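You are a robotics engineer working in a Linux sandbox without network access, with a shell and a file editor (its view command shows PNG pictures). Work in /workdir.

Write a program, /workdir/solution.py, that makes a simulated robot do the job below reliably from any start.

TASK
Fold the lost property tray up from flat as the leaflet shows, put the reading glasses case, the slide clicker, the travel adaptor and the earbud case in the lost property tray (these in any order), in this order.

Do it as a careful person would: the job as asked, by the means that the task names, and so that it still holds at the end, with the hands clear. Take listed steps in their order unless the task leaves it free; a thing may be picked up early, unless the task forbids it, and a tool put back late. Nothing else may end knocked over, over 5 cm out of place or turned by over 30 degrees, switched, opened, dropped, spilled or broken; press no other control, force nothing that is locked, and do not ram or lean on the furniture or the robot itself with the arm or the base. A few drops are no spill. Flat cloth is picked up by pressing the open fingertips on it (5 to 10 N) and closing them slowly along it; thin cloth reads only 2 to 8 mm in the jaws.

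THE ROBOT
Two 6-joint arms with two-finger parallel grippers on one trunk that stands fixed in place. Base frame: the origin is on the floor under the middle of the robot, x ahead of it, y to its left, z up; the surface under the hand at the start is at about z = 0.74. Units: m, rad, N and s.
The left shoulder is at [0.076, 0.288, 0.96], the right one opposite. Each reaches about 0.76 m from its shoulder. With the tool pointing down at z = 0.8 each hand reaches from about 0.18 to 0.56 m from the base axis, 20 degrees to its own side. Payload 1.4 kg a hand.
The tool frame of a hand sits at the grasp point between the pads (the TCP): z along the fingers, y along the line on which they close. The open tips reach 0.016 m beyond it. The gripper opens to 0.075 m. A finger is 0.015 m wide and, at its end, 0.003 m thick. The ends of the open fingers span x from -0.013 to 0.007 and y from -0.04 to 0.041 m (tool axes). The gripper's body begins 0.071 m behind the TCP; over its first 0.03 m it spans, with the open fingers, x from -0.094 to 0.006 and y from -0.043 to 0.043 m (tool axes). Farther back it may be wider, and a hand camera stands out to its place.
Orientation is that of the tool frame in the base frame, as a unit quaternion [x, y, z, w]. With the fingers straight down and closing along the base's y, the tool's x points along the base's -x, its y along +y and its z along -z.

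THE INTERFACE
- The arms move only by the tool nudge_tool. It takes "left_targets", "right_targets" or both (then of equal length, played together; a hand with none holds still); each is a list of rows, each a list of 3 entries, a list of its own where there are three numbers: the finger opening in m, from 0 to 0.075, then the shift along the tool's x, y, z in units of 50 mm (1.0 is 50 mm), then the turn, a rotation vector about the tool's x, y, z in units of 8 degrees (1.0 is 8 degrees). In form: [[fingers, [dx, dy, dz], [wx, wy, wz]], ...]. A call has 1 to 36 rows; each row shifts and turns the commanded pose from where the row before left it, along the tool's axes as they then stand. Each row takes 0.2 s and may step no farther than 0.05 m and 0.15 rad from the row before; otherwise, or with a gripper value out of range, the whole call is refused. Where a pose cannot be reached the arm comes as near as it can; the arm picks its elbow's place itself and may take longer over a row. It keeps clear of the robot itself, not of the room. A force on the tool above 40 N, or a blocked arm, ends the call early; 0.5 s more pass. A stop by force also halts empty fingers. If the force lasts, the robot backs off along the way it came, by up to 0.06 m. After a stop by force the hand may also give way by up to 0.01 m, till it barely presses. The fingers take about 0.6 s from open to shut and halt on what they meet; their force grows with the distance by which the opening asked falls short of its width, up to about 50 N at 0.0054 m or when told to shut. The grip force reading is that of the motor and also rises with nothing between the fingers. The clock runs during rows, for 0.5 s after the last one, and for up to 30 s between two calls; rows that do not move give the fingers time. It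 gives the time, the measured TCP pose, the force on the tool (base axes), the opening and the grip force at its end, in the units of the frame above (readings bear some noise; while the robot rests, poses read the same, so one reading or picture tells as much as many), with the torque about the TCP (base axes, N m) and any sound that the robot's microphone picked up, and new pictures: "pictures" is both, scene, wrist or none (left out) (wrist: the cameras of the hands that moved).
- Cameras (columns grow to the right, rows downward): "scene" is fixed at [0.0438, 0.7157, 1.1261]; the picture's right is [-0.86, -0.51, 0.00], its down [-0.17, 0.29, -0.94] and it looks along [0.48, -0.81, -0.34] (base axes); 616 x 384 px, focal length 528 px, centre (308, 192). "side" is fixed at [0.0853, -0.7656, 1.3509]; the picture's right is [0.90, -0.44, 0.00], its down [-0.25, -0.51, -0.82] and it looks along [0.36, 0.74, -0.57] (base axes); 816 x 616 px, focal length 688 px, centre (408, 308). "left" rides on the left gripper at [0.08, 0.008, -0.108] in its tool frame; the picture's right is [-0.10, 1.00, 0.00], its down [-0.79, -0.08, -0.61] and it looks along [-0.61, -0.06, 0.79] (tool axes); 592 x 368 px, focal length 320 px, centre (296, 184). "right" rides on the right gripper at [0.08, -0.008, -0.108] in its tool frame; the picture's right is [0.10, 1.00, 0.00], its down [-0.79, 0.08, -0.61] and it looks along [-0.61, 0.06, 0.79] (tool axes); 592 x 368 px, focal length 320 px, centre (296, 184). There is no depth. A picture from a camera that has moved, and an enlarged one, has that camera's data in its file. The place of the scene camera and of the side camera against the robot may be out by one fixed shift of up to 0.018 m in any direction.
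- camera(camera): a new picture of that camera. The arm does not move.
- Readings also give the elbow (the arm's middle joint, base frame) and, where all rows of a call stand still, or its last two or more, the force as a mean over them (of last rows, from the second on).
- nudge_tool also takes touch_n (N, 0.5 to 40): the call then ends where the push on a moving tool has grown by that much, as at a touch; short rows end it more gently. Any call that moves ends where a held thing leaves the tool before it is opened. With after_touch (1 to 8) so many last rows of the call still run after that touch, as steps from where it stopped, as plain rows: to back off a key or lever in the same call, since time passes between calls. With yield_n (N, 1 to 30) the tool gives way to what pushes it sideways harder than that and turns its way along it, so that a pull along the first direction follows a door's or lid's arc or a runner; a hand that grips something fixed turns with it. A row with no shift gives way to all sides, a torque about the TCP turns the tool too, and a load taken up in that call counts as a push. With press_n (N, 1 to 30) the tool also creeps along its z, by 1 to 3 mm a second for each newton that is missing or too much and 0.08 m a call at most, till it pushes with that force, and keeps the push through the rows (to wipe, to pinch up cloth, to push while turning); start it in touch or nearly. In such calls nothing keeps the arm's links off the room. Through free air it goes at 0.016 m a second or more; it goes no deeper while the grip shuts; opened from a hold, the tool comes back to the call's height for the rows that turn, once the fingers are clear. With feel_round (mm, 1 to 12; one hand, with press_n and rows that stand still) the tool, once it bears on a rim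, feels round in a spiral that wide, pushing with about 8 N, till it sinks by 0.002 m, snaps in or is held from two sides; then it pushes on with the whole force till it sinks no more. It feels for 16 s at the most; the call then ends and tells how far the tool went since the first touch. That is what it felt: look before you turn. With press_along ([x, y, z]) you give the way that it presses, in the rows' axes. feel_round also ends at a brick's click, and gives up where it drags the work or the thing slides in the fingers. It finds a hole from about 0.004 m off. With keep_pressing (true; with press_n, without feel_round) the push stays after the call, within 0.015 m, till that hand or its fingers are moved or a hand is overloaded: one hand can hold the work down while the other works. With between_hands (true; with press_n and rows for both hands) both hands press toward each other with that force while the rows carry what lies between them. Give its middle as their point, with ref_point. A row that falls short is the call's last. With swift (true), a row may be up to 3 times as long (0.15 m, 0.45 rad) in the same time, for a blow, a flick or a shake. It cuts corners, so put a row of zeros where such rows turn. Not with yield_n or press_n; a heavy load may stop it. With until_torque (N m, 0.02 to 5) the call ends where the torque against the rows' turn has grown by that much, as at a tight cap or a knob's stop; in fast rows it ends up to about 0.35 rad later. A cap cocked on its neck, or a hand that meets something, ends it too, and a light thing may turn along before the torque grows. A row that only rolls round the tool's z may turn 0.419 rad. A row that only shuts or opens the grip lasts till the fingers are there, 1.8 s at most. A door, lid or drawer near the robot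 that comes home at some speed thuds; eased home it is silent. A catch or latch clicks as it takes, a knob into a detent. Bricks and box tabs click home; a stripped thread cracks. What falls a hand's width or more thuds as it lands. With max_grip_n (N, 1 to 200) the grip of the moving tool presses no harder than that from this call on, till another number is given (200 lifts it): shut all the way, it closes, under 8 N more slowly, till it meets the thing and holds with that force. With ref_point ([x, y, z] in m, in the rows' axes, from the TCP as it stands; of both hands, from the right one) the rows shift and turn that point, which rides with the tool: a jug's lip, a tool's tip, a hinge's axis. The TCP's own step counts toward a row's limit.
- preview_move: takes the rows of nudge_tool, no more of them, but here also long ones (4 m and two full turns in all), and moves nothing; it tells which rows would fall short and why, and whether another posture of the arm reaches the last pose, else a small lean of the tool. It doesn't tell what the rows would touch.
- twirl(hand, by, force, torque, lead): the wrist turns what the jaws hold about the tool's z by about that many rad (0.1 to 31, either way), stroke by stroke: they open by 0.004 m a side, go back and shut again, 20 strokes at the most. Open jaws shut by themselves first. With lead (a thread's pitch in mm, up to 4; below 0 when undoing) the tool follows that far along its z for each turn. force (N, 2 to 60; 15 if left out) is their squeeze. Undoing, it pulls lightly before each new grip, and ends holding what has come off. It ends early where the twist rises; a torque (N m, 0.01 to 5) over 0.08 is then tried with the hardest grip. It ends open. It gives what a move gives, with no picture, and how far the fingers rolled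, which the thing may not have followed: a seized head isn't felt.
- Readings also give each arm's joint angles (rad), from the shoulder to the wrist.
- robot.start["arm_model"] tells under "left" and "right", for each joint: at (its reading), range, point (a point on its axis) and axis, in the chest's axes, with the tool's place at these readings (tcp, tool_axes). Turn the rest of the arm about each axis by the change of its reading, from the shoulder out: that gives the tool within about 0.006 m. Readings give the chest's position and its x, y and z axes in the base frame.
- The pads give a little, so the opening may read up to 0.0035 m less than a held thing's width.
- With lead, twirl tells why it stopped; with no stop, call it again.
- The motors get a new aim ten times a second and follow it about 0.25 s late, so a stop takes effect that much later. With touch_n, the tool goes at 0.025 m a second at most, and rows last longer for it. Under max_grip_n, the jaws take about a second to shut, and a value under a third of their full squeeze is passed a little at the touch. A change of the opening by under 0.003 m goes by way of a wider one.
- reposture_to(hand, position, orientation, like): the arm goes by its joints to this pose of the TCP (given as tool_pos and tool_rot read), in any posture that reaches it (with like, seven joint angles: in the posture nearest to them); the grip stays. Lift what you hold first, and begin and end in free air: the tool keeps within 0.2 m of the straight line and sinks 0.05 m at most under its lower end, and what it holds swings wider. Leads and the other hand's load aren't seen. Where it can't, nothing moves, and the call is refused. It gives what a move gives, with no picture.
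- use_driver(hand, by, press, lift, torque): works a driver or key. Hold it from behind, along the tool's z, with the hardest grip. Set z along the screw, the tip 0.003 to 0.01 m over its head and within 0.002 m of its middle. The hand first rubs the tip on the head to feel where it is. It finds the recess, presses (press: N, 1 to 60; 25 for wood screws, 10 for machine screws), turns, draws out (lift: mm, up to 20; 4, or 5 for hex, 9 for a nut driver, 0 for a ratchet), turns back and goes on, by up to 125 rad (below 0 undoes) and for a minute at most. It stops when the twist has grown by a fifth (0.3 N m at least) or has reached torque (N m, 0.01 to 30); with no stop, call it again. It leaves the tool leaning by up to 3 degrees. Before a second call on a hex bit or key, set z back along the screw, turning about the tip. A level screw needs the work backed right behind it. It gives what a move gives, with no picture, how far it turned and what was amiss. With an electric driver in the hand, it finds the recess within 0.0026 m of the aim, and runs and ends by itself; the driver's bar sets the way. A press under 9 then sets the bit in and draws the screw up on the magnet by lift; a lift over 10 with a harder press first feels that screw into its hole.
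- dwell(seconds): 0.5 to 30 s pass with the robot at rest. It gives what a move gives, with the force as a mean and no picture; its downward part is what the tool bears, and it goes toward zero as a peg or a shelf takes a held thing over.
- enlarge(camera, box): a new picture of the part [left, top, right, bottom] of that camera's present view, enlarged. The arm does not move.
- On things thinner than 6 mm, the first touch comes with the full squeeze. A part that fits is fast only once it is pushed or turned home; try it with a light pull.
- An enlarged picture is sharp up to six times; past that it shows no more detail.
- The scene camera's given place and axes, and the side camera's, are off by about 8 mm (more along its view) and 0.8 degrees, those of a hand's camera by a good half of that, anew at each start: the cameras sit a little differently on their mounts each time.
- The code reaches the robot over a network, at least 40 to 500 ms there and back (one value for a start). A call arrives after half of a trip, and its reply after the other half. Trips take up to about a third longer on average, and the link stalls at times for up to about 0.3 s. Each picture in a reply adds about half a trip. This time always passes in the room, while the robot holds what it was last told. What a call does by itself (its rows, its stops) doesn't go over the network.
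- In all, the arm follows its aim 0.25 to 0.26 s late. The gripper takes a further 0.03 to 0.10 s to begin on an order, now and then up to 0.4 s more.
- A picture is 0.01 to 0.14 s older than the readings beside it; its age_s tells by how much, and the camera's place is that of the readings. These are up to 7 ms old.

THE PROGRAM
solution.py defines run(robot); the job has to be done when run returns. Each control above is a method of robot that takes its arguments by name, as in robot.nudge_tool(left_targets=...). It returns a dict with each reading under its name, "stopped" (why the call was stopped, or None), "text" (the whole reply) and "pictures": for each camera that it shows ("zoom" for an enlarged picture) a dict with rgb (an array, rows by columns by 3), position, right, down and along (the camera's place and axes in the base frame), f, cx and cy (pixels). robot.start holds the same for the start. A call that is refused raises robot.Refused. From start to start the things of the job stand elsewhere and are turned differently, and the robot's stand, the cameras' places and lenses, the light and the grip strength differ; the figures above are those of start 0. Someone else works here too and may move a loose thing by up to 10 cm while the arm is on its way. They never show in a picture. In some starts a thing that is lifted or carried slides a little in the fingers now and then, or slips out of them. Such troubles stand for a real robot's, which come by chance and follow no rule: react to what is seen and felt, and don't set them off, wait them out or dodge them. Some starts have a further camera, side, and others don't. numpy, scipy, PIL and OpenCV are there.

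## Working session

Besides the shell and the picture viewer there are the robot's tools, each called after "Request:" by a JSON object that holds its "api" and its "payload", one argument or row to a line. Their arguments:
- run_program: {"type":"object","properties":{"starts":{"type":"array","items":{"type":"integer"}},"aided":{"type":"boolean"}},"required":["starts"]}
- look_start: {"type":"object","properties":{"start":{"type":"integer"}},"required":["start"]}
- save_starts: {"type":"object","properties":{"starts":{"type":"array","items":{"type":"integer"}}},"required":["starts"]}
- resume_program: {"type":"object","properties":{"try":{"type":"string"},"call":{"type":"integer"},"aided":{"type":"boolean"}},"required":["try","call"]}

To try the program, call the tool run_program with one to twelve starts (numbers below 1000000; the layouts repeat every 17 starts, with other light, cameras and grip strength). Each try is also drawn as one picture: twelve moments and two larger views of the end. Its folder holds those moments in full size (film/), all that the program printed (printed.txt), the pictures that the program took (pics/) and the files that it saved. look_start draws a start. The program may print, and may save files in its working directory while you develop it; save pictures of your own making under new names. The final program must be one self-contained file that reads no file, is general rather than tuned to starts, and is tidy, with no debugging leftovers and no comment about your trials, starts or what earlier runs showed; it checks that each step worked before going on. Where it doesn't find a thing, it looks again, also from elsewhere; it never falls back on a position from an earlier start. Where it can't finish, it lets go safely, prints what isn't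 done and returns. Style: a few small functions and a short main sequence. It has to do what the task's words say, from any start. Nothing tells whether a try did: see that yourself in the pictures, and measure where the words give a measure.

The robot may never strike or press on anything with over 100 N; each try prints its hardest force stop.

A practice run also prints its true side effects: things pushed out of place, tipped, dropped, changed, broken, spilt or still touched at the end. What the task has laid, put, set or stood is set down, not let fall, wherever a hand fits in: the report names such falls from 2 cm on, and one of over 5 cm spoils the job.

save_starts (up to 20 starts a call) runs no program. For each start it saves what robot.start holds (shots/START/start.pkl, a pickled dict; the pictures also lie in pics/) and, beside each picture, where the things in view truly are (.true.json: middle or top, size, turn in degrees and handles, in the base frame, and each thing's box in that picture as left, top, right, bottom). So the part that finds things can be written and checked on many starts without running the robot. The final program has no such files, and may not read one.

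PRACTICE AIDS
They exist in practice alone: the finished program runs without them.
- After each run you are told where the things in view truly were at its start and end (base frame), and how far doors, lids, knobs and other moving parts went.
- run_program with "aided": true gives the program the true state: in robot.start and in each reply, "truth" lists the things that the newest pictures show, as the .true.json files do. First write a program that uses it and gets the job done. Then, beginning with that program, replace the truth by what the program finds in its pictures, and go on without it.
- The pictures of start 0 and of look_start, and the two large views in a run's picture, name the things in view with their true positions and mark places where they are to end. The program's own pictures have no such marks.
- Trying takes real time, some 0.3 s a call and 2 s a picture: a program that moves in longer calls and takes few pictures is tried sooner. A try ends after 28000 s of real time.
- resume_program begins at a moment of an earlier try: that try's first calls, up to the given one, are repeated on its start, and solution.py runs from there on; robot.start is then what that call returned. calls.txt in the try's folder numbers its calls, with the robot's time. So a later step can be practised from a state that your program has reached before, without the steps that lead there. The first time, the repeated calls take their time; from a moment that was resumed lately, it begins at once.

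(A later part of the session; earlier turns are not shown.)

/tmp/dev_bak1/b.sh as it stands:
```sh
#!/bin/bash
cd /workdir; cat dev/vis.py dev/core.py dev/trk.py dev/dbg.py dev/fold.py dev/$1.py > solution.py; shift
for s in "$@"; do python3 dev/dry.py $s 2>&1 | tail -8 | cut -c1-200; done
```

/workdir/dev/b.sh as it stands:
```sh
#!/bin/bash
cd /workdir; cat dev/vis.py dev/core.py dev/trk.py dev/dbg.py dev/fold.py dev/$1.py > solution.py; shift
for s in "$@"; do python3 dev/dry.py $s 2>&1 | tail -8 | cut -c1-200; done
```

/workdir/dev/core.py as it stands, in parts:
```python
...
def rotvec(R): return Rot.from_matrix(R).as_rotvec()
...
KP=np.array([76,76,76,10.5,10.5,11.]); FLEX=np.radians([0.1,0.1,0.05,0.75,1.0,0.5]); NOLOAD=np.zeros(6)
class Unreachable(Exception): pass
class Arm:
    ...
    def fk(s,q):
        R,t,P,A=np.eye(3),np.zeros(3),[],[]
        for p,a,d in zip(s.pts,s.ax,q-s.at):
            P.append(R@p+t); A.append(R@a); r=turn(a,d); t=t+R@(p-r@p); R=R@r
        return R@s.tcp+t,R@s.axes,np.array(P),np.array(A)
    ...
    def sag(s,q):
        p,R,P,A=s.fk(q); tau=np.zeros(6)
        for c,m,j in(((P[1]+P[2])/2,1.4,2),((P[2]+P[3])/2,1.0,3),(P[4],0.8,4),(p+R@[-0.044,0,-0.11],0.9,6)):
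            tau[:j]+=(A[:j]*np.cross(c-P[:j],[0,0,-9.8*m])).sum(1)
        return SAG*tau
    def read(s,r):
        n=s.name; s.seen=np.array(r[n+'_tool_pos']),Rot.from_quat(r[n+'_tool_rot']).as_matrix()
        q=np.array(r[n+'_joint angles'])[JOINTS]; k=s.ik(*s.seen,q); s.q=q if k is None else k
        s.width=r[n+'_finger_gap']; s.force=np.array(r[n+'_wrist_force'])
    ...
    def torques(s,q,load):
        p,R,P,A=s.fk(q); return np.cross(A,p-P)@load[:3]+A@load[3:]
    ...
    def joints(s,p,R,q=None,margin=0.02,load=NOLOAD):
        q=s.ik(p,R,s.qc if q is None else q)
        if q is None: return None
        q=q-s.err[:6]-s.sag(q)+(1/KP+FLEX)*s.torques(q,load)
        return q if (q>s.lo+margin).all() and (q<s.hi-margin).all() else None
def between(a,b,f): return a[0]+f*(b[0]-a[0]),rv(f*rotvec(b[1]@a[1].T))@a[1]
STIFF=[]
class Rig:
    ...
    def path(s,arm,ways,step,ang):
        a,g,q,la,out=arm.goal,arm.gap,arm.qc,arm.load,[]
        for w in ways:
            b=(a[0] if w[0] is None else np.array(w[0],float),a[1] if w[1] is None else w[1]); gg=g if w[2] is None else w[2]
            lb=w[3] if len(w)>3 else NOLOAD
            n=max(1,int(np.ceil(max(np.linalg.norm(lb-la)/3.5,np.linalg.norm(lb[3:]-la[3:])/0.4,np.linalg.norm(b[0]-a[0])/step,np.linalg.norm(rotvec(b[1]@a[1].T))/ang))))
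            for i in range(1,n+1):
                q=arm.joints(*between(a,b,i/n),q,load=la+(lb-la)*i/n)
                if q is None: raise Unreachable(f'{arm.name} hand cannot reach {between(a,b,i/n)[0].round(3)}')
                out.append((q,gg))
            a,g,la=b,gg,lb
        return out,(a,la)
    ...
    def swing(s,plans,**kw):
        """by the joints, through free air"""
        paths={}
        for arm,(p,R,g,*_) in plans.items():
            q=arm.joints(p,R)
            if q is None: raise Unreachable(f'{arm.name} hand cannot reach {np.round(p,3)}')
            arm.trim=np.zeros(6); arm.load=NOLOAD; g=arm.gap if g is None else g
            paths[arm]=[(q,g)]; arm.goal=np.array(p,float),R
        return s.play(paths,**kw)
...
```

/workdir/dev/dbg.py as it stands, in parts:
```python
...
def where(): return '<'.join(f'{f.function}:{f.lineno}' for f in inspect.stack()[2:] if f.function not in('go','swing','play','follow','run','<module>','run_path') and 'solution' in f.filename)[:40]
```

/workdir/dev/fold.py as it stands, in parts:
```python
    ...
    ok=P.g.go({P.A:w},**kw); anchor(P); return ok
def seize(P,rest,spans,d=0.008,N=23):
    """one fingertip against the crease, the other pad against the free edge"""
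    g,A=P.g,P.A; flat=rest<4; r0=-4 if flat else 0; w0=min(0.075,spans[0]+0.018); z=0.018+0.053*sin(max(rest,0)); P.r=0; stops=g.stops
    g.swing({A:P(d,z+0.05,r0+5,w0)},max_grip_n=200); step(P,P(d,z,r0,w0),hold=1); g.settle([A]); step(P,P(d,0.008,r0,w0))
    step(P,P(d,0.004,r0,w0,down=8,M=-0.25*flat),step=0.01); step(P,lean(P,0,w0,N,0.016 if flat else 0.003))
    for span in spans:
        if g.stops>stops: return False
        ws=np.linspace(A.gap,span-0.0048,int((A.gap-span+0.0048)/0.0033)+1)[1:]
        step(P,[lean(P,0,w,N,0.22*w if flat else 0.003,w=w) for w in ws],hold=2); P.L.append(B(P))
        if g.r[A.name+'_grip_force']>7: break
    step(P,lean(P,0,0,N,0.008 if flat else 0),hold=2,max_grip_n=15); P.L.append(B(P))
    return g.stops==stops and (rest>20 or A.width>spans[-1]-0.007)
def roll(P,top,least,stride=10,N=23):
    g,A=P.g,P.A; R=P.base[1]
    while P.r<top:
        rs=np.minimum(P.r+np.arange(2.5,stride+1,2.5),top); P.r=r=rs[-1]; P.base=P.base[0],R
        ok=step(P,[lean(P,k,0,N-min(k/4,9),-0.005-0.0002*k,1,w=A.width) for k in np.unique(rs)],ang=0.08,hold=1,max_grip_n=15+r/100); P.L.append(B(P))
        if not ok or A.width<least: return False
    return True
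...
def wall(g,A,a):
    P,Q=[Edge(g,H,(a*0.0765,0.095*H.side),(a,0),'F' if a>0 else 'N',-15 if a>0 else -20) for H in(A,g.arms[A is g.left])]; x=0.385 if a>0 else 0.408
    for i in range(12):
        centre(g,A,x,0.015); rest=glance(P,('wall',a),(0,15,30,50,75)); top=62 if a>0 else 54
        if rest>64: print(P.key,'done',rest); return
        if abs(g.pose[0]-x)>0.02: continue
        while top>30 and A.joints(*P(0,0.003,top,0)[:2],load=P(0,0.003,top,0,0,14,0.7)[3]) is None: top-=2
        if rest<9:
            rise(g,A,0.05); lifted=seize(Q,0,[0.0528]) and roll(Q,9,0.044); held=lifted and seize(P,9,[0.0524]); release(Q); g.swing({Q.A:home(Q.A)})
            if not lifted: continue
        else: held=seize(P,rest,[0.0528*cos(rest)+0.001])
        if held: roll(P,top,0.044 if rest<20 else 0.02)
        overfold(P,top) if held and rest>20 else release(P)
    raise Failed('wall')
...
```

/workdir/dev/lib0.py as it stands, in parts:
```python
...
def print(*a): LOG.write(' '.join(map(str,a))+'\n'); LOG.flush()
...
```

```bash
cd /workdir; cat dev/vis.py dev/trk.py dev/dbg.py dev/e30.py
```

```text
import numpy as np, cv2
from scipy.spatial.transform import Rotation as Rot
from scipy.ndimage import map_coordinates
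def rv(v): return cv2.Rodrigues(np.array(v,float))[0]
def Rz(a): return rv([0,0,np.radians(a)])
TABLE=0.74; HALF=0.0015
def tray_panels():
    """name: (parent, hinge point, hinge axis, outline); flat blank, x across, y along, in m"""
    P={'floor':(None,(0,0),(0,0,1),[(76.5,-123.3),(76.5,123.3),(-76.5,123.3),(-76.5,-123.3)])}
    for a in(1,-1):
        P['wall',a]=('floor',(76.5*a,0),(0,-a,0),[(76.5*a,-120),(129.3*a,-120),(129.3*a,120),(76.5*a,120)])
        P['outer',a]=('floor',(0,123.3*a),(a,0,0),[(77.5,123.3*a),(77.5,176.3*a),(-77.5,176.3*a),(-77.5,123.3*a)])
        P['top',a]=(('outer',a),(0,176.3*a),(a,0,0),[(73.5,176.3*a),(73.3,183*a),(-73.3,183*a),(-73.5,176.3*a)])
        P['inner',a]=(('top',a),(0,183*a),(a,0,0),[(x,y*a) for x,y in[(73.3,183),(70.2,233),(55,233),(54,236),(28,236),(27,233),(-27,233),(-28,236),(-54,236),(-55,233),(-70.2,233),(-73.3,183)]])
        for b in(1,-1):
            P['ear',a,b]=(('wall',a),(0,119.9*b),(b,0,0),[(x*a,y*b) for x,y in[(79.5,120),(127.5,120),(123.7,167),(111,191.3),(82.8,191.3),(79.5,188)]])
    out={}
    for k,(par,h,ax,poly) in P.items():
        poly=np.array(poly)/1000
        if cv2.contourArea(poly.astype(np.float32),True)<0: poly=poly[::-1]
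        out[k]=(par,np.array([h[0]/1000,h[1]/1000,0]),np.array(ax,float),np.c_[poly,np.zeros(len(poly))])
    return out
PANELS=tray_panels(); NAMES=list(PANELS)
def edge_samples(step=0.005):
    S=[]
    for i,k in enumerate(NAMES):
        poly=PANELS[k][3]
        for p,q in zip(poly,np.roll(poly,-1,0)):
            L=np.linalg.norm(q-p); n=int(L/step); t=(q-p)/L
            for s in(np.arange(n)+.5)/max(n,1): S.append([i,*(p+s*(q-p)),*t,t[1],-t[0],0])
    S+=[[0,0.0402*a,0.1165*b,0,1,0,0,0,1,0] for a in(1,-1) for b in(1,-1)]
    S=np.array(S); return S[:,0].astype(int),S[:,1:4],S[:,4:7],S[:,7:10]
SI,SP,ST,SN=edge_samples()
def frames(pose,ang):
    F={'floor':(Rz(pose[2]),np.array([pose[0],pose[1],TABLE+HALF]))}
    for k in NAMES[1:]:
        par,h,ax,_=PANELS[k]; R,t=F[par]; r=rv(ax*np.radians(ang.get(k,0)))
        F[k]=(R@r,t+R@(h-r@h))
    return np.array([F[k][0] for k in NAMES]),np.array([F[k][1] for k in NAMES])
def cam_of(pic): return np.array(pic['position']),np.array([pic['right'],pic['down'],pic['along']]).T
def proj(pic,cam,P):
    d=(P-cam[0])@cam[1]; z=np.maximum(d[...,2:],0.01)
    return d[...,:2]/z*pic['f']+[pic['cx']-.5,pic['cy']-.5]
def tints(rgb):
    im=cv2.GaussianBlur(rgb.astype(np.float32),(0,0),0.7)+3; L=np.log(im)
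    return L[...,0]-L[...,1],L[...,1]-L[...,2],im.max(2)
def card_tint(rgb):
    rg,gb,v=tints(rgb); w=(v>90)&(rg+gb<0.42)&(rg+gb>0.05)
    return np.array([0.16,0.22])+((np.median(rg[w]),np.median(gb[w])) if w.sum()>2000 else (0.05,0.2))
def classify(pic):
    if 'cls' not in pic:
        known=getattr(pic.get('arm'),'tint',None); rg,gb,v=tints(pic['rgb']); t=card_tint(pic['rgb']) if known is None else known
        rg,gb=rg-t[0],gb-t[1]; low=-0.08 if known is None else -0.05
        card=(rg>low)&(rg<0.18)&(rg+gb>-0.18)&(gb>-0.14)&(v>42); back=~card&(rg<low)&(v>62)
        if known is not None: back=(back|(v<42))&~pic['arm'].blind
        pic['cls']=card,back,np.log(pic['rgb'].astype(np.float32).sum(2)+30),rg
    return pic['cls']
def cover(pic,cam,Rs,ts,first=0):
    H,W=pic['rgb'].shape[:2]; m=np.zeros((H,W),np.uint8)
    for k,R,t in list(zip(NAMES,Rs,ts))[first:]:
        for s in(-HALF,0,HALF):
            cv2.fillPoly(m,[np.clip(proj(pic,cam,(PANELS[k][3]+[0,0,s])@R.T+t)*16,-3e5,3e5).round().astype(np.int32)],1,shift=4)
    return m
def points(Rs,ts,idx,side): return np.einsum('nij,nj->ni',Rs[SI[idx]],SP[idx]+side[:,None]*[0,0,HALF])+ts[SI[idx]]
def match(pic,cam,Rs,ts,reach):
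    """silhouette samples of the model and where the picture has them"""
    card,table,lum,_=classify(pic); H,W=card.shape; idx=np.arange(len(SI)); one=np.ones(len(SI))
    a,b=proj(pic,cam,points(Rs,ts,idx,one)),proj(pic,cam,points(Rs,ts,idx,-one))
    P=points(Rs,ts,idx,0*one); m=proj(pic,cam,P)
    t=proj(pic,cam,P+0.002*np.einsum('nij,nj->ni',Rs[SI],ST))-m; o=proj(pic,cam,P+0.002*np.einsum('nij,nj->ni',Rs[SI],SN))-m
    n=np.c_[t[:,1],-t[:,0]]/(np.linalg.norm(t,axis=1)[:,None]+1e-9); n*=np.sign((n*o).sum(1))[:,None]
    side=np.sign(((a-b)*n).sum(1)); uv=np.where(side[:,None]>0,a,b)
    ok=(uv>2).all(1)&(uv[:,0]<W-3)&(uv[:,1]<H-3)&(((P-cam[0])@cam[1])[:,2]>0.04)
    cov=cover(pic,cam,Rs,ts)
    for d in(2.5,5): ok&=map_coordinates(cov,(uv+d*n).T[::-1],order=0)==0
    idx,uv,n,side=idx[ok],uv[ok],n[ok],side[ok]
    w=max(3,reach//3); s=np.arange(-reach-w-3,reach+w+3); g=(uv[:,None]+s[None,:,None]*n[:,None]).transpose(2,0,1)[::-1]
    C,T=[np.cumsum(map_coordinates(x.astype(np.float32),g,order=0),1) for x in(card,table)]
    j=np.arange(w+3,len(s)-w-3)
    inn=(C[:,j-2]-C[:,j-2-w])/w; out=(T[:,j+w]-T[:,j])/w
    sc=np.minimum(inn,out)+0.2*(inn+out)-0.25*(T[:,j]-T[:,j-2])/2-0.15*np.abs(s[j])/reach
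    best=sc.argmax(1); r=np.arange(len(idx)); good=np.minimum(inn,out)[r,best]>0.6
    fine=s[j[best]][:,None]+np.arange(-3,3.6,0.5)
    Lp=map_coordinates(lum,(uv[:,None]+fine[...,None]*n[:,None]).transpose(2,0,1)[::-1],order=1,mode='nearest')
    gr=np.maximum(np.diff(Lp,axis=1)*np.sign(Lp[:,-1:]-Lp[:,:1]+0.1),0)**3+1e-12; d=(gr*(fine[:,1:]-0.25)).sum(1)/gr.sum(1)
    found=[idx[good],side[good],(uv+d[:,None]*n)[good],n[good]]
    return (*map(np.concatenate,zip(found,*slots(pic,cam,Rs,ts,reach))),len(idx))
def slots(pic,cam,Rs,ts,reach):
    """where the picture has the floor's slots"""
    card,back,_,rg=classify(pic); H,W=card.shape; hidden=cover(pic,cam,Rs,ts,1); r=min(reach+2,20)
    for i in range(len(SI)-4,len(SI)):
        box=lambda x,y:proj(pic,cam,(SP[i]+np.array([(x,y,HALF),(-x,y,HALF),(-x,-y,HALF),(x,-y,HALF)]))@Rs[0].T+ts[0])
        inner,outer=box(0.0157,0.0022),box(0.021,0.0045); lo=np.floor(outer.min(0)).astype(int); hi=np.ceil(outer.max(0)).astype(int)+1; mid=inner.mean(0)
        if (lo<r).any() or (hi>[W-r,H-r]).any() or map_coordinates(hidden,inner.T[::-1],order=0).any(): continue
        masks=[cv2.resize(cv2.fillPoly(np.zeros(4*(hi-lo)[::-1],np.float32),[((q-lo+0.375)*4).round().astype(np.int32)],1),None,fx=0.25,fy=0.25,interpolation=cv2.INTER_AREA) for q in(inner,outer)]
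        if masks[0].sum()<20: continue
        ring=masks[1]-masks[0]; part=np.s_[lo[1]-r:hi[1]+r,lo[0]-r:hi[0]+r]
        score=cv2.matchTemplate(np.clip(-rg[part],0,0.16).astype(np.float32),masks[0]/masks[0].sum()-ring/ring.sum(),cv2.TM_CCORR)
        score*=cv2.matchTemplate(card[part].astype(np.float32),ring/ring.sum(),cv2.TM_CCORR)>0.6
        if score.max()<0.04: continue
        w=np.maximum(score-0.85*score.max(),0); at=mid-r+[(w*k).sum()/w.sum() for k in np.indices(w.shape)[::-1]]
        yield np.full(8,i),np.ones(8),np.tile(at,(8,1)),np.tile(np.eye(2),(4,1))
def fit(pics,model,x0,sigma,reaches=(40,25,12,6,4),mean=None,extra=lambda x:np.zeros(0)):
    """model(x) -> (Rs, ts, cams)"""
    x=np.array(x0,float); mean=x.copy() if mean is None else mean; sigma=np.array(sigma,float)
    for reach in reaches:
        Rs,ts,cams=model(x); M=[match(p,c,Rs,ts,reach) for p,c in zip(pics,cams)]
        def res(x):
            Rs,ts,cams=model(x)
            return np.concatenate([((proj(p,c,points(Rs,ts,m[0],m[1]))-m[2])*m[3]).sum(1) for p,c,m in zip(pics,cams,M)])
        r=res(x); Jm=np.array([(res(x+0.01*sigma*e)-r)/0.01 for e in np.eye(len(x))]).T
        re=extra(x); Je=np.array([(extra(x+0.01*sigma*e)-re)/0.01 for e in np.eye(len(x))]).T
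        d=np.zeros(len(x)); k=max(0.8,reach/6)
        for it in range(8):
            e=r+Jm@d; w=1/(1+(e/(k*(3 if it<2 else 1)))**2)/(2*k)**2
            A=Jm.T@(w[:,None]*Jm)+Je.T@Je+np.eye(len(x)); d=-np.linalg.solve(A,Jm.T@(w*r)+Je.T@re+(x-mean)/sigma)
        x=x+d*sigma
    e=res(x); return x,dict(n=len(e),inl=int((np.abs(e)<1.5).sum()),tot=sum(m[4] for m in M),rms=float(np.median(np.abs(e))) if len(e) else 9,sd=np.sqrt(np.diag(np.linalg.inv(A)))*sigma,M=M,A=A)
def draw(pic,cam,Rs,ts,M=None):
    im=np.clip(pic['rgb'][...,::-1]*1.3,0,255).astype(np.uint8).copy()
    for k,R,t in zip(NAMES,Rs,ts):
        cv2.polylines(im,[np.clip(proj(pic,cam,PANELS[k][3]@R.T+t)*16,-3e5,3e5).round().astype(np.int32)],True,(0,255,0),1,cv2.LINE_AA,shift=4)
    if M is not None:
        for p in M[2]: cv2.circle(im,tuple(p.round().astype(int)),1,(0,0,255),-1)
    return im
def agreement(pics,cams,Rs,ts):
    """card pixels that the model explains, and pixels that speak against it"""
    yes=no=0
    for pic,cam in zip(pics,cams):
        card,table=classify(pic)[:2]; m=cover(pic,cam,Rs,ts); near=cv2.dilate(m,np.ones((31,31),np.uint8))>0; m=m>0
        yes+=(card&m).sum(); no+=(table&m).sum()+(card&near&~m).sum()
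    return yes,no
def refit(pics,pose,ang,joints,spread,reaches):
    """fits the tray's pose and its creases to hand pictures; the last picture fixes the frame"""
    loose=[c for c in NAMES[1:] if c not in joints and (ang.get(c,0)>5 or c[0]=='ear' and ang.get(('wall',c[1]),0)>55)]
    free=[*joints,*loose]; n=len(free); k=len(pics); base=[hand_cam(p,p['err']) for p in pics]
    folds=lambda x:{**ang,**dict(zip(free,x[3:]))}
    def model(x):
        cams=[]
        for ((t,_),(c,C)),e in zip(base,x[3+n:].reshape(k,6)): r=rv(e[3:]); cams.append((t+e[:3]+r@(c-t),r@C))
        return (*frames(x[:3],folds(x)),cams)
    sd=np.r_[.015,.015,4,[spread]*len(joints),[4]*len(loose),[.006,.006,.005,.02,.02,.02]*(k-1),.0003,.0003,.004,.02,.02,.004]
    x,info=fit(pics,model,np.r_[pose,[ang.get(c,0) for c in free],np.zeros(6*k)],sd,reaches)
    Rs,ts,cams=model(x); yes,no=agreement(pics,cams,Rs,ts)
    return no/(yes+1),x[:3],folds(x),info,(Rs,ts,cams),x
def refine(pics,pose,ang,joints=(),guesses=((),),spread=12,reaches=(30,18,9,4)):
    return min((refit(pics,pose,{**ang,**dict(zip(joints,k))},joints,spread,reaches) for k in guesses),key=lambda r:r[0])
import pickle
from PIL import Image
np.set_printoptions(precision=4,suppress=True,linewidth=200)
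LOG=open('log.txt','w')
def print(*a): LOG.write(' '.join(map(str,a))+'\n'); LOG.flush()
def tkey(g,k):
    flip=(g.truth['tray']['yaw']-g.pose[2])%360>180; w=k.split()
    a={'back':'N','front':'F'} if not flip else {'back':'F','front':'N'}; b={'right':'L','left':'R'} if not flip else {'right':'R','left':'L'}
    if w[-1]=='ear': return 'e'+a[w[1]]+b[w[0]]
    if len(w)==2: return a[w[0]]
    return {'outer':'o','wall':'t','inner':'i'}[w[1]]+b[w[0]]
def state(g):
    t=g.truth['tray']; d=g.local(np.array(t['centre']))*1000
    return ' '.join(sorted(f"{tkey(g,k)}={t['now']:.1f}" for k,t in g.truth.items() if 'now' in t and abs(t['now'])>0.25))+f" | tray {d[0]:.0f},{d[1]:.0f},{d[2]:.0f} {(t['yaw']-g.pose[2])%180-90:.0f} tilt {t['tilt']}"
def show(g,a,tag='',off=(0,0,0.016)):
    p,R=a.true(); f=lambda p,R:(g.local(p+R@np.array(off))*1000).round(0).astype(int)
    print(tag,a.name[0],'tip',f(p,R),'aim',f(*a.goal),'gap',round(a.width*1000),'|',state(g))
def zoom(g,P,half,name,cam='scene'):
    c=g.robot.start['pictures'][cam]; H,W=c['rgb'].shape[:2]; u,v=proj(c,cam_of(c),np.array(P)); w=half*c['f']/((P-c['position'])@c['along']); h=w*H/W
    r=g.robot.enlarge(camera=cam,box=[int(max(0,u-w)),int(max(0,v-h)),int(min(W,u+w)),int(min(H,v+h))]); g.note(r)
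    Image.fromarray(r['pictures']['zoom']['rgb']).save(f'z{len(ZN):02d}_{name}.png'); ZN.append(1)
def snap(g,a,name):
    pic=g.shot(a); Image.fromarray(pic['rgb']).save(f'z{len(ZN):02d}_{name}.png'); ZN.append(1); return pic
ZN=[]
def keep(pic): return {k:(v.name if k=='arm' else v) for k,v in pic.items() if k!='cls'}
def sh(g,A,t):
    p,R=A.true(); print(t,[(g.local(p+R@[0,k*A.width/2,0.016])*1000).round().astype(int).tolist() for k in(1,-1)],round(A.width*1e3,1),g.r[A.name+'_grip_force'],(Rz(-g.pose[2])@A.force).round().astype(int),state(g))
def ang(g,key):
    if key not in [tkey(g,k) for k,t in g.truth.items() if "now" in t]: return 0
    return next(t['now'] for k,t in g.truth.items() if 'now' in t and tkey(g,k)==key)
def brief(g,A,key):
    f=Rz(-g.pose[2])@A.force
    return f"{ang(g,key):.0f}°/{A.width*1e3:.0f}mm/{g.r[A.name+'_grip_force']:.0f}N/({f[0]:.0f},{f[1]:.0f},{f[2]:.0f})"
SHOTS=[]
def peek(g,A,tag):
    "aided stand-in for the camera: keeps the picture and the truth"
    return
    k=keep(pic); k.update(tag=tag,err=A.err,pose=g.pose.copy(),ang={tkey(g,n):t['now'] for n,t in g.truth.items() if 'now' in t}); SHOTS.append(k)
    pickle.dump(SHOTS,open('shots.pkl','wb'))
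def tipzoom(g,A,name):
    r=g.robot.enlarge(camera=A.name,box=[166,60,426,222]); g.note(r)
    Image.fromarray(r['pictures']['zoom']['rgb']).save(f'z{len(ZN):02d}_{name}.png'); ZN.append(1)
class Count:
    def __init__(s,robot): s.robot=robot; s.n=0; s.start=robot.start; s.Refused=robot.Refused
    def __getattr__(s,k):
        def f(**kw): s.n+=1; return getattr(s.robot,k)(**kw)
        return f
def ckpt(g,name):
    d={k:v for k,v in g.__dict__.items() if k in('pose','t0','ang','truth')}; st=g.robot.start
    pickle.dump((d,[a.__dict__ for a in g.arms],{k:v for k,v in st.items() if k!='pictures' or name=='cal'},g.robot.n),open(name+'.pkl','wb')); print('CKPT',name,g.robot.n)
CAL='/workdir/runs/041_start4/cal.pkl'
def resume(robot,path):
    d,arms,st,*n=pickle.load(open(path,'rb')); robot=Count(robot); robot.n=n[0] if n else 13; now=robot.start; robot.start=dict(st,pictures=pickle.load(open(CAL,'rb'))[2]['pictures']); g=Rig(robot); g.__dict__.update(d)
    for a,k in zip(g.arms,arms): a.__dict__.update(k); a.read(now)
    return g
def keepshots(g,pics):
    SHOTS.append(([keep(p) for p in pics],g.pose.copy(),dict(g.ang),{tkey(g,n):t['now'] for n,t in g.truth.items() if 'now' in t})); pickle.dump(SHOTS,open('shots.pkl','wb'))
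import inspect
def where(): return '<'.join(f'{f.function}:{f.lineno}' for f in inspect.stack()[2:] if f.function not in('go','swing','play','follow','run','<module>','run_path') and 'solution' in f.filename)[:40]
def run(robot):
    g=Rig(Count(robot)); survey(g); L,R=g.arms; ckpt(g,'cal')
    try:
        A=L if g.pose[1]>0 else R; centre(g,A,0.39); g.swing({A:home(A)})
        for H in g.arms: prebend(g,H)
        A=L if g.pose[1]>0 else R
        for a in(1,-1): wall(g,A,a)
        g.swing({A:home(A)}); ckpt(g,'walls'); ears(g); print(state(g)); ckpt(g,'ears'); zoom(g,g.W(0,0,0.04),0.25,'ears','scene'); ends(g)
    except (Unreachable,Failed) as e: print(e)
```

```bash
cd /workdir; ls runs/060_start11 runs/051*; ls start0 start0/pics; nproc; free -g; cat dev/t3.py dev/t6.py dev/dry.py
```

```text
runs/051_start4:
cal.pkl
calls.txt
ears.pkl
film.png
log.txt
printed.txt
shots.pkl
solution.py
walls.pkl
z00_ears.png
z01_done.png

runs/060_start11:
cal.pkl
calls.txt
film
film.png
log.txt
printed.txt
shots.pkl
solution.py
start0:
pics

start0/pics:
000_left.json
000_left.png
000_right.json
000_right.png
000_scene.json
000_scene.png
000_side.json
000_side.png
2
               total        used        free      shared  buff/cache   available
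Mem:               3           0           2           0           1           3
Swap:              0           0           0
exec(open('/workdir/dev/t2.py').read().split('for psi in')[0])
np.set_printoptions(precision=2,suppress=True); L,R=g.arms; print(L.lo,L.hi)
g.pose=np.array([0.42,0,0.]); P=Edge(g,L,(0.0765,0.095),(1,0),'')
for w in(P(0.014,0.07,-2.4,0.075),P(0.014,0.03,-2.4,0.075),P(0.014,0.003,-2.4,0.075,down=24,M=-0.7)): print(L.joints(w[0],w[1],L.at,-9,w[3]))
P=Edge(g,L,(-0.0765,0.095),(-1,0),'')
for r in(30,38,42,46): w=P(0.003,0.003,r,0,0.002,14,0.7); print(r,L.joints(w[0],w[1],L.at,-9,w[3]))
import json
def items(n):
    T={}
    for f in glob.glob(f'/workdir/shots/{n}/pics/*.true.json'):
        for t in json.load(open(f))['things']: T[t['name']]=t
    return T
def outline(t):
    a,b=np.array(t['size'][:2])/2; s=np.linspace(-1,1,9); Q=np.r_[np.c_[a*s,0*s+b],np.c_[a*s,0*s-b],np.c_[0*s+a,b*s],np.c_[0*s-a,b*s]]
    return Q@Rz(t['yaw'])[:2,:2].T+t['centre'][:2]
poly=np.array([(129,120),(124,167),(111,191),(73,191),(70,236)])/1e3; poly=np.r_[poly,poly[::-1]*[-1,1]]; poly=np.r_[poly,poly[::-1]*[1,-1]]
def clear(pose,Q):
    B=(poly@Rz(pose[2])[:2,:2].T+pose[:2]).astype(np.float32); return min(-cv2.pointPolygonTest(B,(float(q[0]),float(q[1])),True) for q in Q)
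if __name__=='__main__':
  for n in range(17):
    T=items(n); t=T['lost property tray']; p=np.r_[t['centre'][:2],t['yaw']%180-90]; s=1 if p[1]+0.003*p[2]>0 else -1
    q=np.array([np.clip(p[0],0.38,0.415),s*np.clip(s*p[1],0.03,0.07),s*np.clip(s*p[2],0,8)])
    out=[]
    for k,v in T.items():
        if 'tray' in k: continue
        Q=outline(v); c0=clear(p,Q); c=min(clear(p+(q-p)*f,Q) for f in np.linspace(0,1,9))
        if c<0.03: out.append(f'{k.split()[0]} {c0*1e3:.0f}->{c*1e3:.0f}')
    print(n,p,q,len([k for k in T if 'tray' not in k]),out)
__name__='x'; exec(open('/workdir/dev/vis.py').read()); import glob,json; src=open('/workdir/dev/t3.py').read(); exec(src[src.index('def items'):])
for n in range(17):
    T=items(n); t=T['lost property tray']; p=np.r_[t['centre'][:2],t['yaw']%180-90]; q=np.array([0.385,np.clip(p[1],-0.05,0.05),0]); out=[]
    for k,v in T.items():
        if 'tray' in k: continue
        Q=outline(v); c=min(clear(p+(q-p)*f,Q) for f in np.linspace(0,1,9)); l=np.array(v['centre'][:2])-q[:2]
        out.append(f"{k.split()[0][:3]}({v['centre'][0]:.2f},{v['centre'][1]:.2f},{v['yaw']:.0f}){c*1e3:.0f}")
    print(n,p.round(2).tolist(),*sorted(out))
"""kinematic dry run of solution.py: python3 dev/dry.py START"""
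import sys,json,glob,pickle,os; sys.path.insert(0,'/workdir/dev')
from kin import *
class Fake:
    class Refused(Exception): pass
    def __init__(s,n):
        s.start=pickle.load(open(f'/workdir/shots/{n}/start.pkl','rb')); T={}
        for f in glob.glob(f'/workdir/shots/{n}/pics/*.true.json'):
            for t in json.load(open(f))['things']: T[t['name']]=t
        s.start['truth']=list(T.values()); s.r=dict(s.start); s.n=0
        s.P={h:(np.array(s.r[h+'_tool_pos']),Rot.from_quat(s.r[h+'_tool_rot']).as_matrix()) for h in('left','right')}
        s.q={h:np.array(s.r[h+'_joint angles'])[J] for h in s.P}
    def nudge_tool(s,**kw):
        s.n+=1; bad=[]; n=max(len(kw.get(h+'_targets',[])) for h in s.P); dmin=9
        for i in range(n):
            for h in s.P:
                if h+'_targets' not in kw: continue
                g,d,w=kw[h+'_targets'][i]; p,R=s.P[h]
                p=p+R@np.array(d)*0.05; R=R@rv(np.array(w)*np.radians(8)); s.P[h]=p,R
                if np.any(d) or np.any(w):
                    s.q[h],e,m=ik(h,p,R,s.q[h])
                    if e>1e-3 or m<0.03: bad.append((h,i,round(e,3),round(m,2),s.q[h].round(2).tolist()))
                s.r[h+'_tool_pos']=list(p); s.r[h+'_tool_rot']=list(Rot.from_matrix(R).as_quat()); s.r[h+'_finger_gap']=g
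                s.r[h+'_joint angles']=list(np.insert(s.q[h],2,0))
            A=[]
            for h in s.P:
                p,R,P,_=fk(h,s.q[h],True)
                loc=np.array([[0,0,0],[-0.02,0,-0.07],[-0.07,0,-0.07],[-0.044,0,-0.11],[-0.044,0,-0.16],[0.08,0,-0.108]])
                A.append((np.vstack([p+loc@R.T,P[3],P[4]]),np.array([0.01,0.045,0.045,0.035,0.04,0.02,0.05,0.05])))
            D=np.linalg.norm(A[0][0][:,None]-A[1][0][None],axis=2)-A[0][1][:,None]-A[1][1][None]; dmin=min(dmin,D.min())
        if bad: print('call',s.n,'REACH',bad[0],len(bad))
        if dmin<0.05: print('call',s.n,'CLOSE',round(dmin,3))
        s.r['text']=''; s.r['stopped']=None; return dict(s.r,pictures={k:dict(v) for k,v in s.start['pictures'].items()})
    def __getattr__(s,k):
        def f(**kw):
            s.n+=1; r=dict(s.r); r['pictures']=dict(s.start['pictures'],zoom=s.start['pictures']['scene']); r['text']=''; return r
        return f
src=open('/workdir/solution.py').read(); os.makedirs('/tmp/dry',exist_ok=True); os.chdir('/tmp/dry')
G={}; exec(src,G); G['calibrate']=lambda g,p:None; G['keepshots']=lambda *a:0; G['refine']=lambda pics,pose,ang,joints=(),*a,**k:(0.01,pose,{**ang,**{j:ang.get(j,-6)+(2.5 if ang.get(j,0)<8 else 9) for j in joints}}); G['run'](Fake(int(sys.argv[1]))); print('dry done',open('log.txt').read()[-150:])
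```

View /workdir/start0/pics/000_side.png

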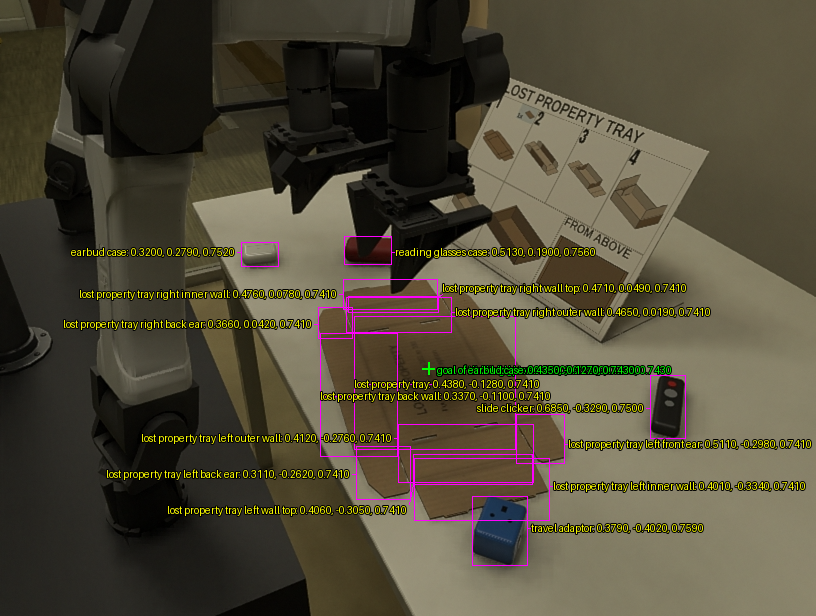

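```bash
cd /workdir; python3 - <<'E'
import re
p='dev/core.py'; s=open(p).read()
s=s.replace('''def between(a,b,f)''','''    def nearest(s,p,R,q,load=NOLOAD):
        """the joints that come nearest to a pose out of reach"""
        lo,hi=s.lo+0.06,s.hi-0.06; q=np.clip(q+s.err[:6]+s.sag(q),lo,hi)
        for _ in range(40):
            a,B,P,A=s.fk(q); e=np.r_[p-a,0.06*rotvec(R@B.T)]; J=np.vstack([np.cross(A,a-P).T,0.06*A.T]); pull=J.T@e
            J[:,((q<=lo)&(pull<0))|((q>=hi)&(pull>0))]=0; q=np.clip(q+np.linalg.solve(J.T@J+3e-4*np.eye(6),J.T@e),lo,hi)
        if np.linalg.norm(e)>0.025: raise Unreachable(f'the {s.name} hand cannot reach {np.round(p,3)}')
        print('NEAR',where(),(e*1e3).round()) if np.linalg.norm(e)>0.004 else 0
        return np.clip(q-s.err[:6]-s.sag(q)+(1/KP+FLEX)*s.torques(q,load),s.lo+0.02,s.hi-0.02)
def between(a,b,f)''')
s=s.replace('''                q=arm.joints(*between(a,b,i/n),q,load=la+(lb-la)*i/n)
                if q is None: raise Unreachable(f'{arm.name} hand cannot reach {between(a,b,i/n)[0].round(3)}')
''','''                aim,load=between(a,b,i/n),la+(lb-la)*i/n; k=arm.joints(*aim,q,load=load); q=arm.nearest(*aim,q,load) if k is None else k
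''')
s=s.replace('''            if q is None: raise Unreachable(f'{arm.name} hand cannot reach {np.round(p,3)}')
''','''            if q is None: q=arm.nearest(p,R,arm.qc)
''')
open(p,'w').write(s)
p='dev/fold.py'; s=open(p).read()
s=s.replace('d=0.008,N=23','d=0.008,N=21').replace('stride=10,N=23','stride=10,N=21')
s=s.replace("-15 if a>0 else -20","-15 if a>0 else -25").replace("top=62 if a>0 else 54","top=62 if a>0 else 48")
open(p,'w').write(s)
E
dev/b.sh e30 4; cat runs/051_start4/log.txt | cut -c1-200 | tail -40
```

```text
call 204 CLOSE 0.034
call 205 CLOSE 0.039
dry done ] [4, 4]  tray -7,4,1 7 
eNL 0°/0mm/0N/(-1,-0,-1) -> 0.0
look 0.01 [ 0.408 -0.005  0.   ] [6, 6]  tray -7,4,1 7 
eNL 0°/0mm/0N/(-1,-0,-1) -> 0.0
ears

eFR 10°/2mm/60N/(4,2,0) 152°/2mm/60N/(-3,1,0) -> 77.3
look 0.026 [ 0.403  0.011 -0.609] [0, 74]  tray 11,-0,1 -
hold 5 [-3.  0.  9.] [-2. -1. 15.]
eNR 76°/0mm/45N/(-1,-0,1) -> 75.9
look 0.019 [ 0.403  0.01  -0.63 ] [75, 74]  tray 11,-0,1 -
F=73.4 N=75.3 eFL=58.8 eFR=77.3 eNL=74.3 eNR=75.9 iL=10.8 iR=8.7 oL=0.9 oR=0.3 tL=1.5 tR=-0.8 | tray 11,-0,1 -0 tilt 0
CKPT ears 421
look 0.023 [ 0.405  0.008 -0.899] [2, 0, 10]  tray 9,2,1 -0 
hold 5 [-0. -0.  7.] [-2.  0. 15.]
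 (73, 17) (85,14,40) g24 b(2,2) 0 10 28 | 73 75 59 74
 clamp (76,21,40) g2 b(2,2) 0 14 35 | 73 75 59 74
 (-6, 72) (-9,84,-34) g2 b(0,4) 75 12 37 | 73 75 84 84
 (37, 61) (45,60,-4) g2 b(1,-1) 29 14 51 | 73 75 76 77
 free (56,107,-4) g24 b(1,-1) 38 5 26 | 73 75 76 77
 (92, 38) (92,35,43) g48 b(-1,-2) 41 5 26 | 73 72 76 77
 (70, 43) (66,45,44) g48 b(-1,-2) 57 6 27 | 73 72 76 77
 (50, 45) (47,46,44) g48 b(-1,-2) 66 9 34 | 73 72 80 81
 (26, 41) (23,43,45) g48 b(-1,-2) 81 12 40 | 73 72 86 86
 (10, 40) (8,42,45) g48 b(-1,-2) 93 10 36 | 73 72 98 99
 (1, 39) (2,40,44) g48 b(-1,-2) 96 13 38 | 73 72 108 110
 (1, 38) (-2,46,27) g43 b(3,4) 99 21 48 | 73 72 117 119
 (1, 37) (-4,60,9) g37 b(4,4) 99 27 46 | 73 72 120 122
 (1, 24) (-13,62,7) g28 b(4,4) 99 30 45 | 73 72 122 124
 (1, 22) (-29,59,8) g17 b(-2,4) 107 36 30 | 73 72 146 147
 (1, 20) (-32,59,8) g9 b(-4,4) 109 39 28 | 73 72 147 147
 pinch (-34,58,8) g0 b(-4,4) 110 42 26 | 73 72 149 150
 press (-38,54,10) g0 b(-4,4) 114 63 11 | 73 72 160 160
 open (-29,47,10) g33 b(-4,4) 108 96 18 | 73 72 170 170
F=73.1 N=71.9 eFL=96.3 eFR=73.5 eNL=96.3 eNR=75.7 iL=25.6 iR=8.8 oL=65.2 tL=51.1 tR=-0.8 | tray 10,-2,1 -2 tilt 0
look 0.043 [ 0.405 -0.001 -3.233] [47, -7, 9]  tray 10,8,1 0 
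F=73.1 N=59.1 eFL=96.2 eFR=73.5 eNL=96.3 eNR=75.7 iL=25.6 iR=8.8 oL=65.2 tL=51.1 tR=-0.8 | tray 10,8,1 0 tilt 0
SEARCH 0.103 0.135
look 0.103 [ 0.402  0.001 -1.087] [-6, 2, 11]  tray 13,5,1 -2
hold 5 [-3.  0.  8.] [-4.  1. 18.]
 (73, 17) (74,19,41) g24 b(0,1) 8 6 18 | 58 59 74 75
 clamp (65,27,43) g2 b(0,1) 6 11 30 | 58 59 74 75
right hand cannot reach [ 0.4   -0.106  0.826]
SEARCH 0.127 0.278
look 0.127 [ 0.387  0.022 -6.186] [45, 0, 15]  tray 23,68,1 4
F=57.7 N=59.3 eFL=92.6 eFR=73.5 eNL=95.7 eNR=75.0 iL=25.5 iR=26.9 oL=52.3 oR=18.1 tL=50.8 tR=0.9 | tray 23,68,1 4 tilt 0
```

Request:
{"api": "run_program", "payload": {
  "starts": [4,11],
  "aided": true
}}

```text
start 4: the program ran to its end; ended at 855 s after 545 calls; force stops 2, the hardest at 40 N; side effects: none; picture: runs/061_start4/film.png
truly, at the start (base frame, m): lost property tray middle [0.401, -0.001, 0.741], turned 97.0 degrees; reading glasses case middle [0.439, 0.33, 0.756], turned -54.0 degrees; lost property tray inside top [0.397, -0.002, 0.743], turned 97.0 degrees; slide clicker middle [0.426, -0.485, 0.75], turned 120.0 degrees; travel adaptor middle [0.309, -0.352, 0.759], turned -102.0 degrees; earbud case middle [0.292, 0.314, 0.752], turned 23.0 degrees; lost property tray right back ear middle [0.282, 0.14, 0.741], turned to 0.0 degrees (shut 90.0, open 0.0); lost property tray right outer wall middle [0.384, 0.148, 0.741], turned to 0.0 degrees (shut 90.0, open 0.0); lost property tray right wall top middle [0.38, 0.177, 0.741], turned to 0.0 degrees (shut 90.0, open 0.0); lost property tray right inner wall middle [0.377, 0.207, 0.741], turned to 0.0 degrees (shut 90.0, open 0.0); lost property tray back wall middle [0.299, -0.013, 0.741], turned to 0.0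 degrees (shut 90.0, open 0.0); lost property tray right front ear middle [0.485, 0.164, 0.741], turned to 0.0 degrees (shut 90.0, open 0.0); lost property tray left back ear middle [0.318, -0.166, 0.741], turned to 0.0 degrees (shut 90.0, open 0.0); lost property tray front wall middle [0.504, 0.011, 0.741], turned to 0.0 degrees (shut 90.0, open 0.0); lost property tray left wall top middle [0.422, -0.18, 0.741], turned to 0.0 degrees (shut 90.0, open 0.0); lost property tray left outer wall middle [0.419, -0.15, 0.741], turned to 0.0 degrees (shut 90.0, open 0.0)
truly, at the end (base frame, m): lost property tray middle [0.405, -0.003, 0.741], turned 89.0 degrees; reading glasses case middle [0.439, 0.329, 0.756], turned -54.0 degrees; lost property tray inside top [0.401, -0.002, 0.743], turned 89.0 degrees; slide clicker middle [0.426, -0.485, 0.75], turned 120.0 degrees; travel adaptor middle [0.309, -0.352, 0.759], turned -102.0 degrees; earbud case middle [0.292, 0.314, 0.752], turned 23.0 degrees; lost property tray right inner wall middle [0.408, 0.149, 0.81], turned to 62.8 degrees (shut 90.0, open 0.0); lost property tray left wall top middle [0.403, -0.158, 0.787], turned to 28.4 degrees (shut 90.0, open 0.0); lost property tray right wall top middle [0.408, 0.158, 0.784], turned to 4.6 degrees (shut 90.0, open 0.0); lost property tray left inner wall middle [0.403, -0.136, 0.803], turned to 69.5 degrees (shut 90.0, open 0.0); lost property tray left back ear middle [0.352, -0.129, 0.775], turned to 77.4 degrees (shut 90.0, open 0.0); lost property tray right back ear middle [0.356, 0.126, 0.775], turned to 77.1 degrees (shut 90.0, open 0.0); lost property tray left outer wall middle [0.403, -0.142, 0.763], turned to 53.2 degrees (shut 90.0, open 0.0); lost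 property tray right outer wall middle [0.407, 0.138, 0.761], turned to 48.4 degrees (shut 90.0, open 0.0); lost property tray left front ear middle [0.453, -0.13, 0.774], turned to 78.1 degrees (shut 90.0, open 0.0); lost property tray right front ear middle [0.457, 0.124, 0.774], turned to 76.9 degrees (shut 90.0, open 0.0)
truly, parts that move: lost property tray right back ear turns from 90 (shut) to 0 (open) degrees: 0 at the start, -2 to 151.4 on the way, 77.1 at the end; lost property tray right outer wall turns from 90 (shut) to 0 (open) degrees: 0 at the start, -0.2 to 95.1 on the way, 48.4 at the end; lost property tray right wall top turns from 90 (shut) to 0 (open) degrees: 0 at the start, -2.3 to 16.4 on the way, 4.6 at the end; lost property tray right inner wall turns from 90 (shut) to 0 (open) degrees: 0 at the start, -0.1 to 110.2 on the way, 62.8 at the end; lost property tray back wall turns from 90 (shut) to 0 (open) degrees: 0 at the start, 0 to 136.5 on the way, 73.9 at the end; lost property tray right front ear turns from 90 (shut) to 0 (open) degrees: 0 at the start, -18.4 to 151 on the way, 76.9 at the end; lost property tray left back ear turns from 90 (shut) to 0 (open) degrees: 0 at the start, -2.4 to 151.8 on the way, 77.4 at the end; lost property tray front wall turns from 90 (shut) to 0 (open) degrees: 0 at the start, 0 to 143.5 on the way, 73.4 at the end

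start 11: the program ran to its end; ended at 912 s after 529 calls; force stops 2, the hardest at 40 N; side effects: none; picture: runs/061_start11/film.png
truly, at the start (base frame, m): lost property tray middle [0.368, 0.009, 0.741], turned -74.0 degrees; reading glasses case middle [0.391, 0.394, 0.756], turned -175.0 degrees; lost property tray inside top [0.372, 0.01, 0.743], turned -74.0 degrees; slide clicker middle [0.329, -0.398, 0.75], turned -16.0 degrees; travel adaptor middle [0.238, -0.315, 0.759], turned 21.0 degrees; earbud case middle [0.224, 0.302, 0.752], turned 58.0 degrees; lost property tray right front ear middle [0.314, -0.168, 0.741], turned to 0.0 degrees (shut 90.0, open 0.0); lost property tray front wall middle [0.269, -0.02, 0.741], turned to 0.0 degrees (shut 90.0, open 0.0); lost property tray right outer wall middle [0.411, -0.135, 0.741], turned to 0.0 degrees (shut 90.0, open 0.0); lost property tray left outer wall middle [0.326, 0.153, 0.741], turned to 0.0 degrees (shut 90.0, open 0.0); lost property tray left wall top middle [0.317, 0.182, 0.741], turned to 0.0 degrees (shut 90.0, open 0.0); lost property tray right wall top middle [0.419, -0.163, 0.741], turned to 0.0 degrees (shut 90.0, open 0.0); lost property tray left inner wall middle [0.309, 0.21, 0.741], turned to 0.0 degrees (shut 90.0, open 0.0); lost property tray left front ear middle [0.227, 0.128, 0.741], turned to 0.0 degrees (shut 90.0, open 0.0); lost property tray right inner wall middle [0.427, -0.191, 0.741], turned to 0.0 degrees (shut 90.0, open 0.0); lost property tray left back ear middle [0.422, 0.186, 0.741], turned to 0.0 degrees (shut 90.0, open 0.0)
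truly, at the end (base frame, m): lost property tray middle [0.395, 0.026, 0.741], turned -91.0 degrees; reading glasses case middle [0.391, 0.394, 0.756], turned -175.0 degrees; lost property tray inside top [0.399, 0.026, 0.743], turned -91.0 degrees; slide clicker middle [0.329, -0.398, 0.75], turned -16.0 degrees; travel adaptor middle [0.238, -0.315, 0.759], turned 21.0 degrees; earbud case middle [0.224, 0.302, 0.752], turned 58.0 degrees; lost property tray left inner wall middle [0.398, 0.175, 0.811], turned to 61.9 degrees (shut 90.0, open 0.0); lost property tray left wall top middle [0.398, 0.185, 0.785], turned to 3.9 degrees (shut 90.0, open 0.0); lost property tray left front ear middle [0.346, 0.155, 0.775], turned to 76.4 degrees (shut 90.0, open 0.0); lost property tray left outer wall middle [0.398, 0.166, 0.762], turned to 50.7 degrees (shut 90.0, open 0.0); lost property tray right inner wall middle [0.392, -0.12, 0.811], turned to 67.9 degrees (shut 90.0, open 0.0); lost property tray right wall top middle [0.392, -0.132, 0.786], turned to 1.4 degrees (shut 90.0, open 0.0); lost property tray right front ear middle [0.341, -0.101, 0.776], turned to 77.3 degrees (shut 90.0, open 0.0); lost property tray left back ear middle [0.447, 0.152, 0.774], turned to 77.5 degrees (shut 90.0, open 0.0); lost property tray right outer wall middle [0.392, -0.114, 0.763], turned to 52.4 degrees (shut 90.0, open 0.0); lost property tray right back ear middle [0.442, -0.102, 0.774], turned to 78.1 degrees (shut 90.0, open 0.0)
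truly, parts that move: lost property tray right front ear turns from 90 (shut) to 0 (open) degrees: 0 at the start, -1.9 to 150.5 on the way, 77.3 at the end; lost property tray front wall turns from 90 (shut) to 0 (open) degrees: 0 at the start, 0 to 136.6 on the way, 73.4 at the end; lost property tray right outer wall turns from 90 (shut) to 0 (open) degrees: 0 at the start, -0.2 to 92.4 on the way, 52.4 at the end; lost property tray left outer wall turns from 90 (shut) to 0 (open) degrees: 0 at the start, -0.2 to 94.9 on the way, 50.7 at the end; lost property tray left wall top turns from 90 (shut) to 0 (open) degrees: 0 at the start, -3.4 to 15.4 on the way, 3.9 at the end; lost property tray right wall top turns from 90 (shut) to 0 (open) degrees: 0 at the start, -12.5 to 13.1 on the way, 1.4 at the end; lost property tray left inner wall turns from 90 (shut) to 0 (open) degrees: 0 at the start, 0 to 107.9 on the way, 61.9 at the end; lost property tray left front ear turns from 90 (shut) to 0 (open) degrees: 0 at the start, -2.2 to 151.3 on the way, 76.4 at the end
```

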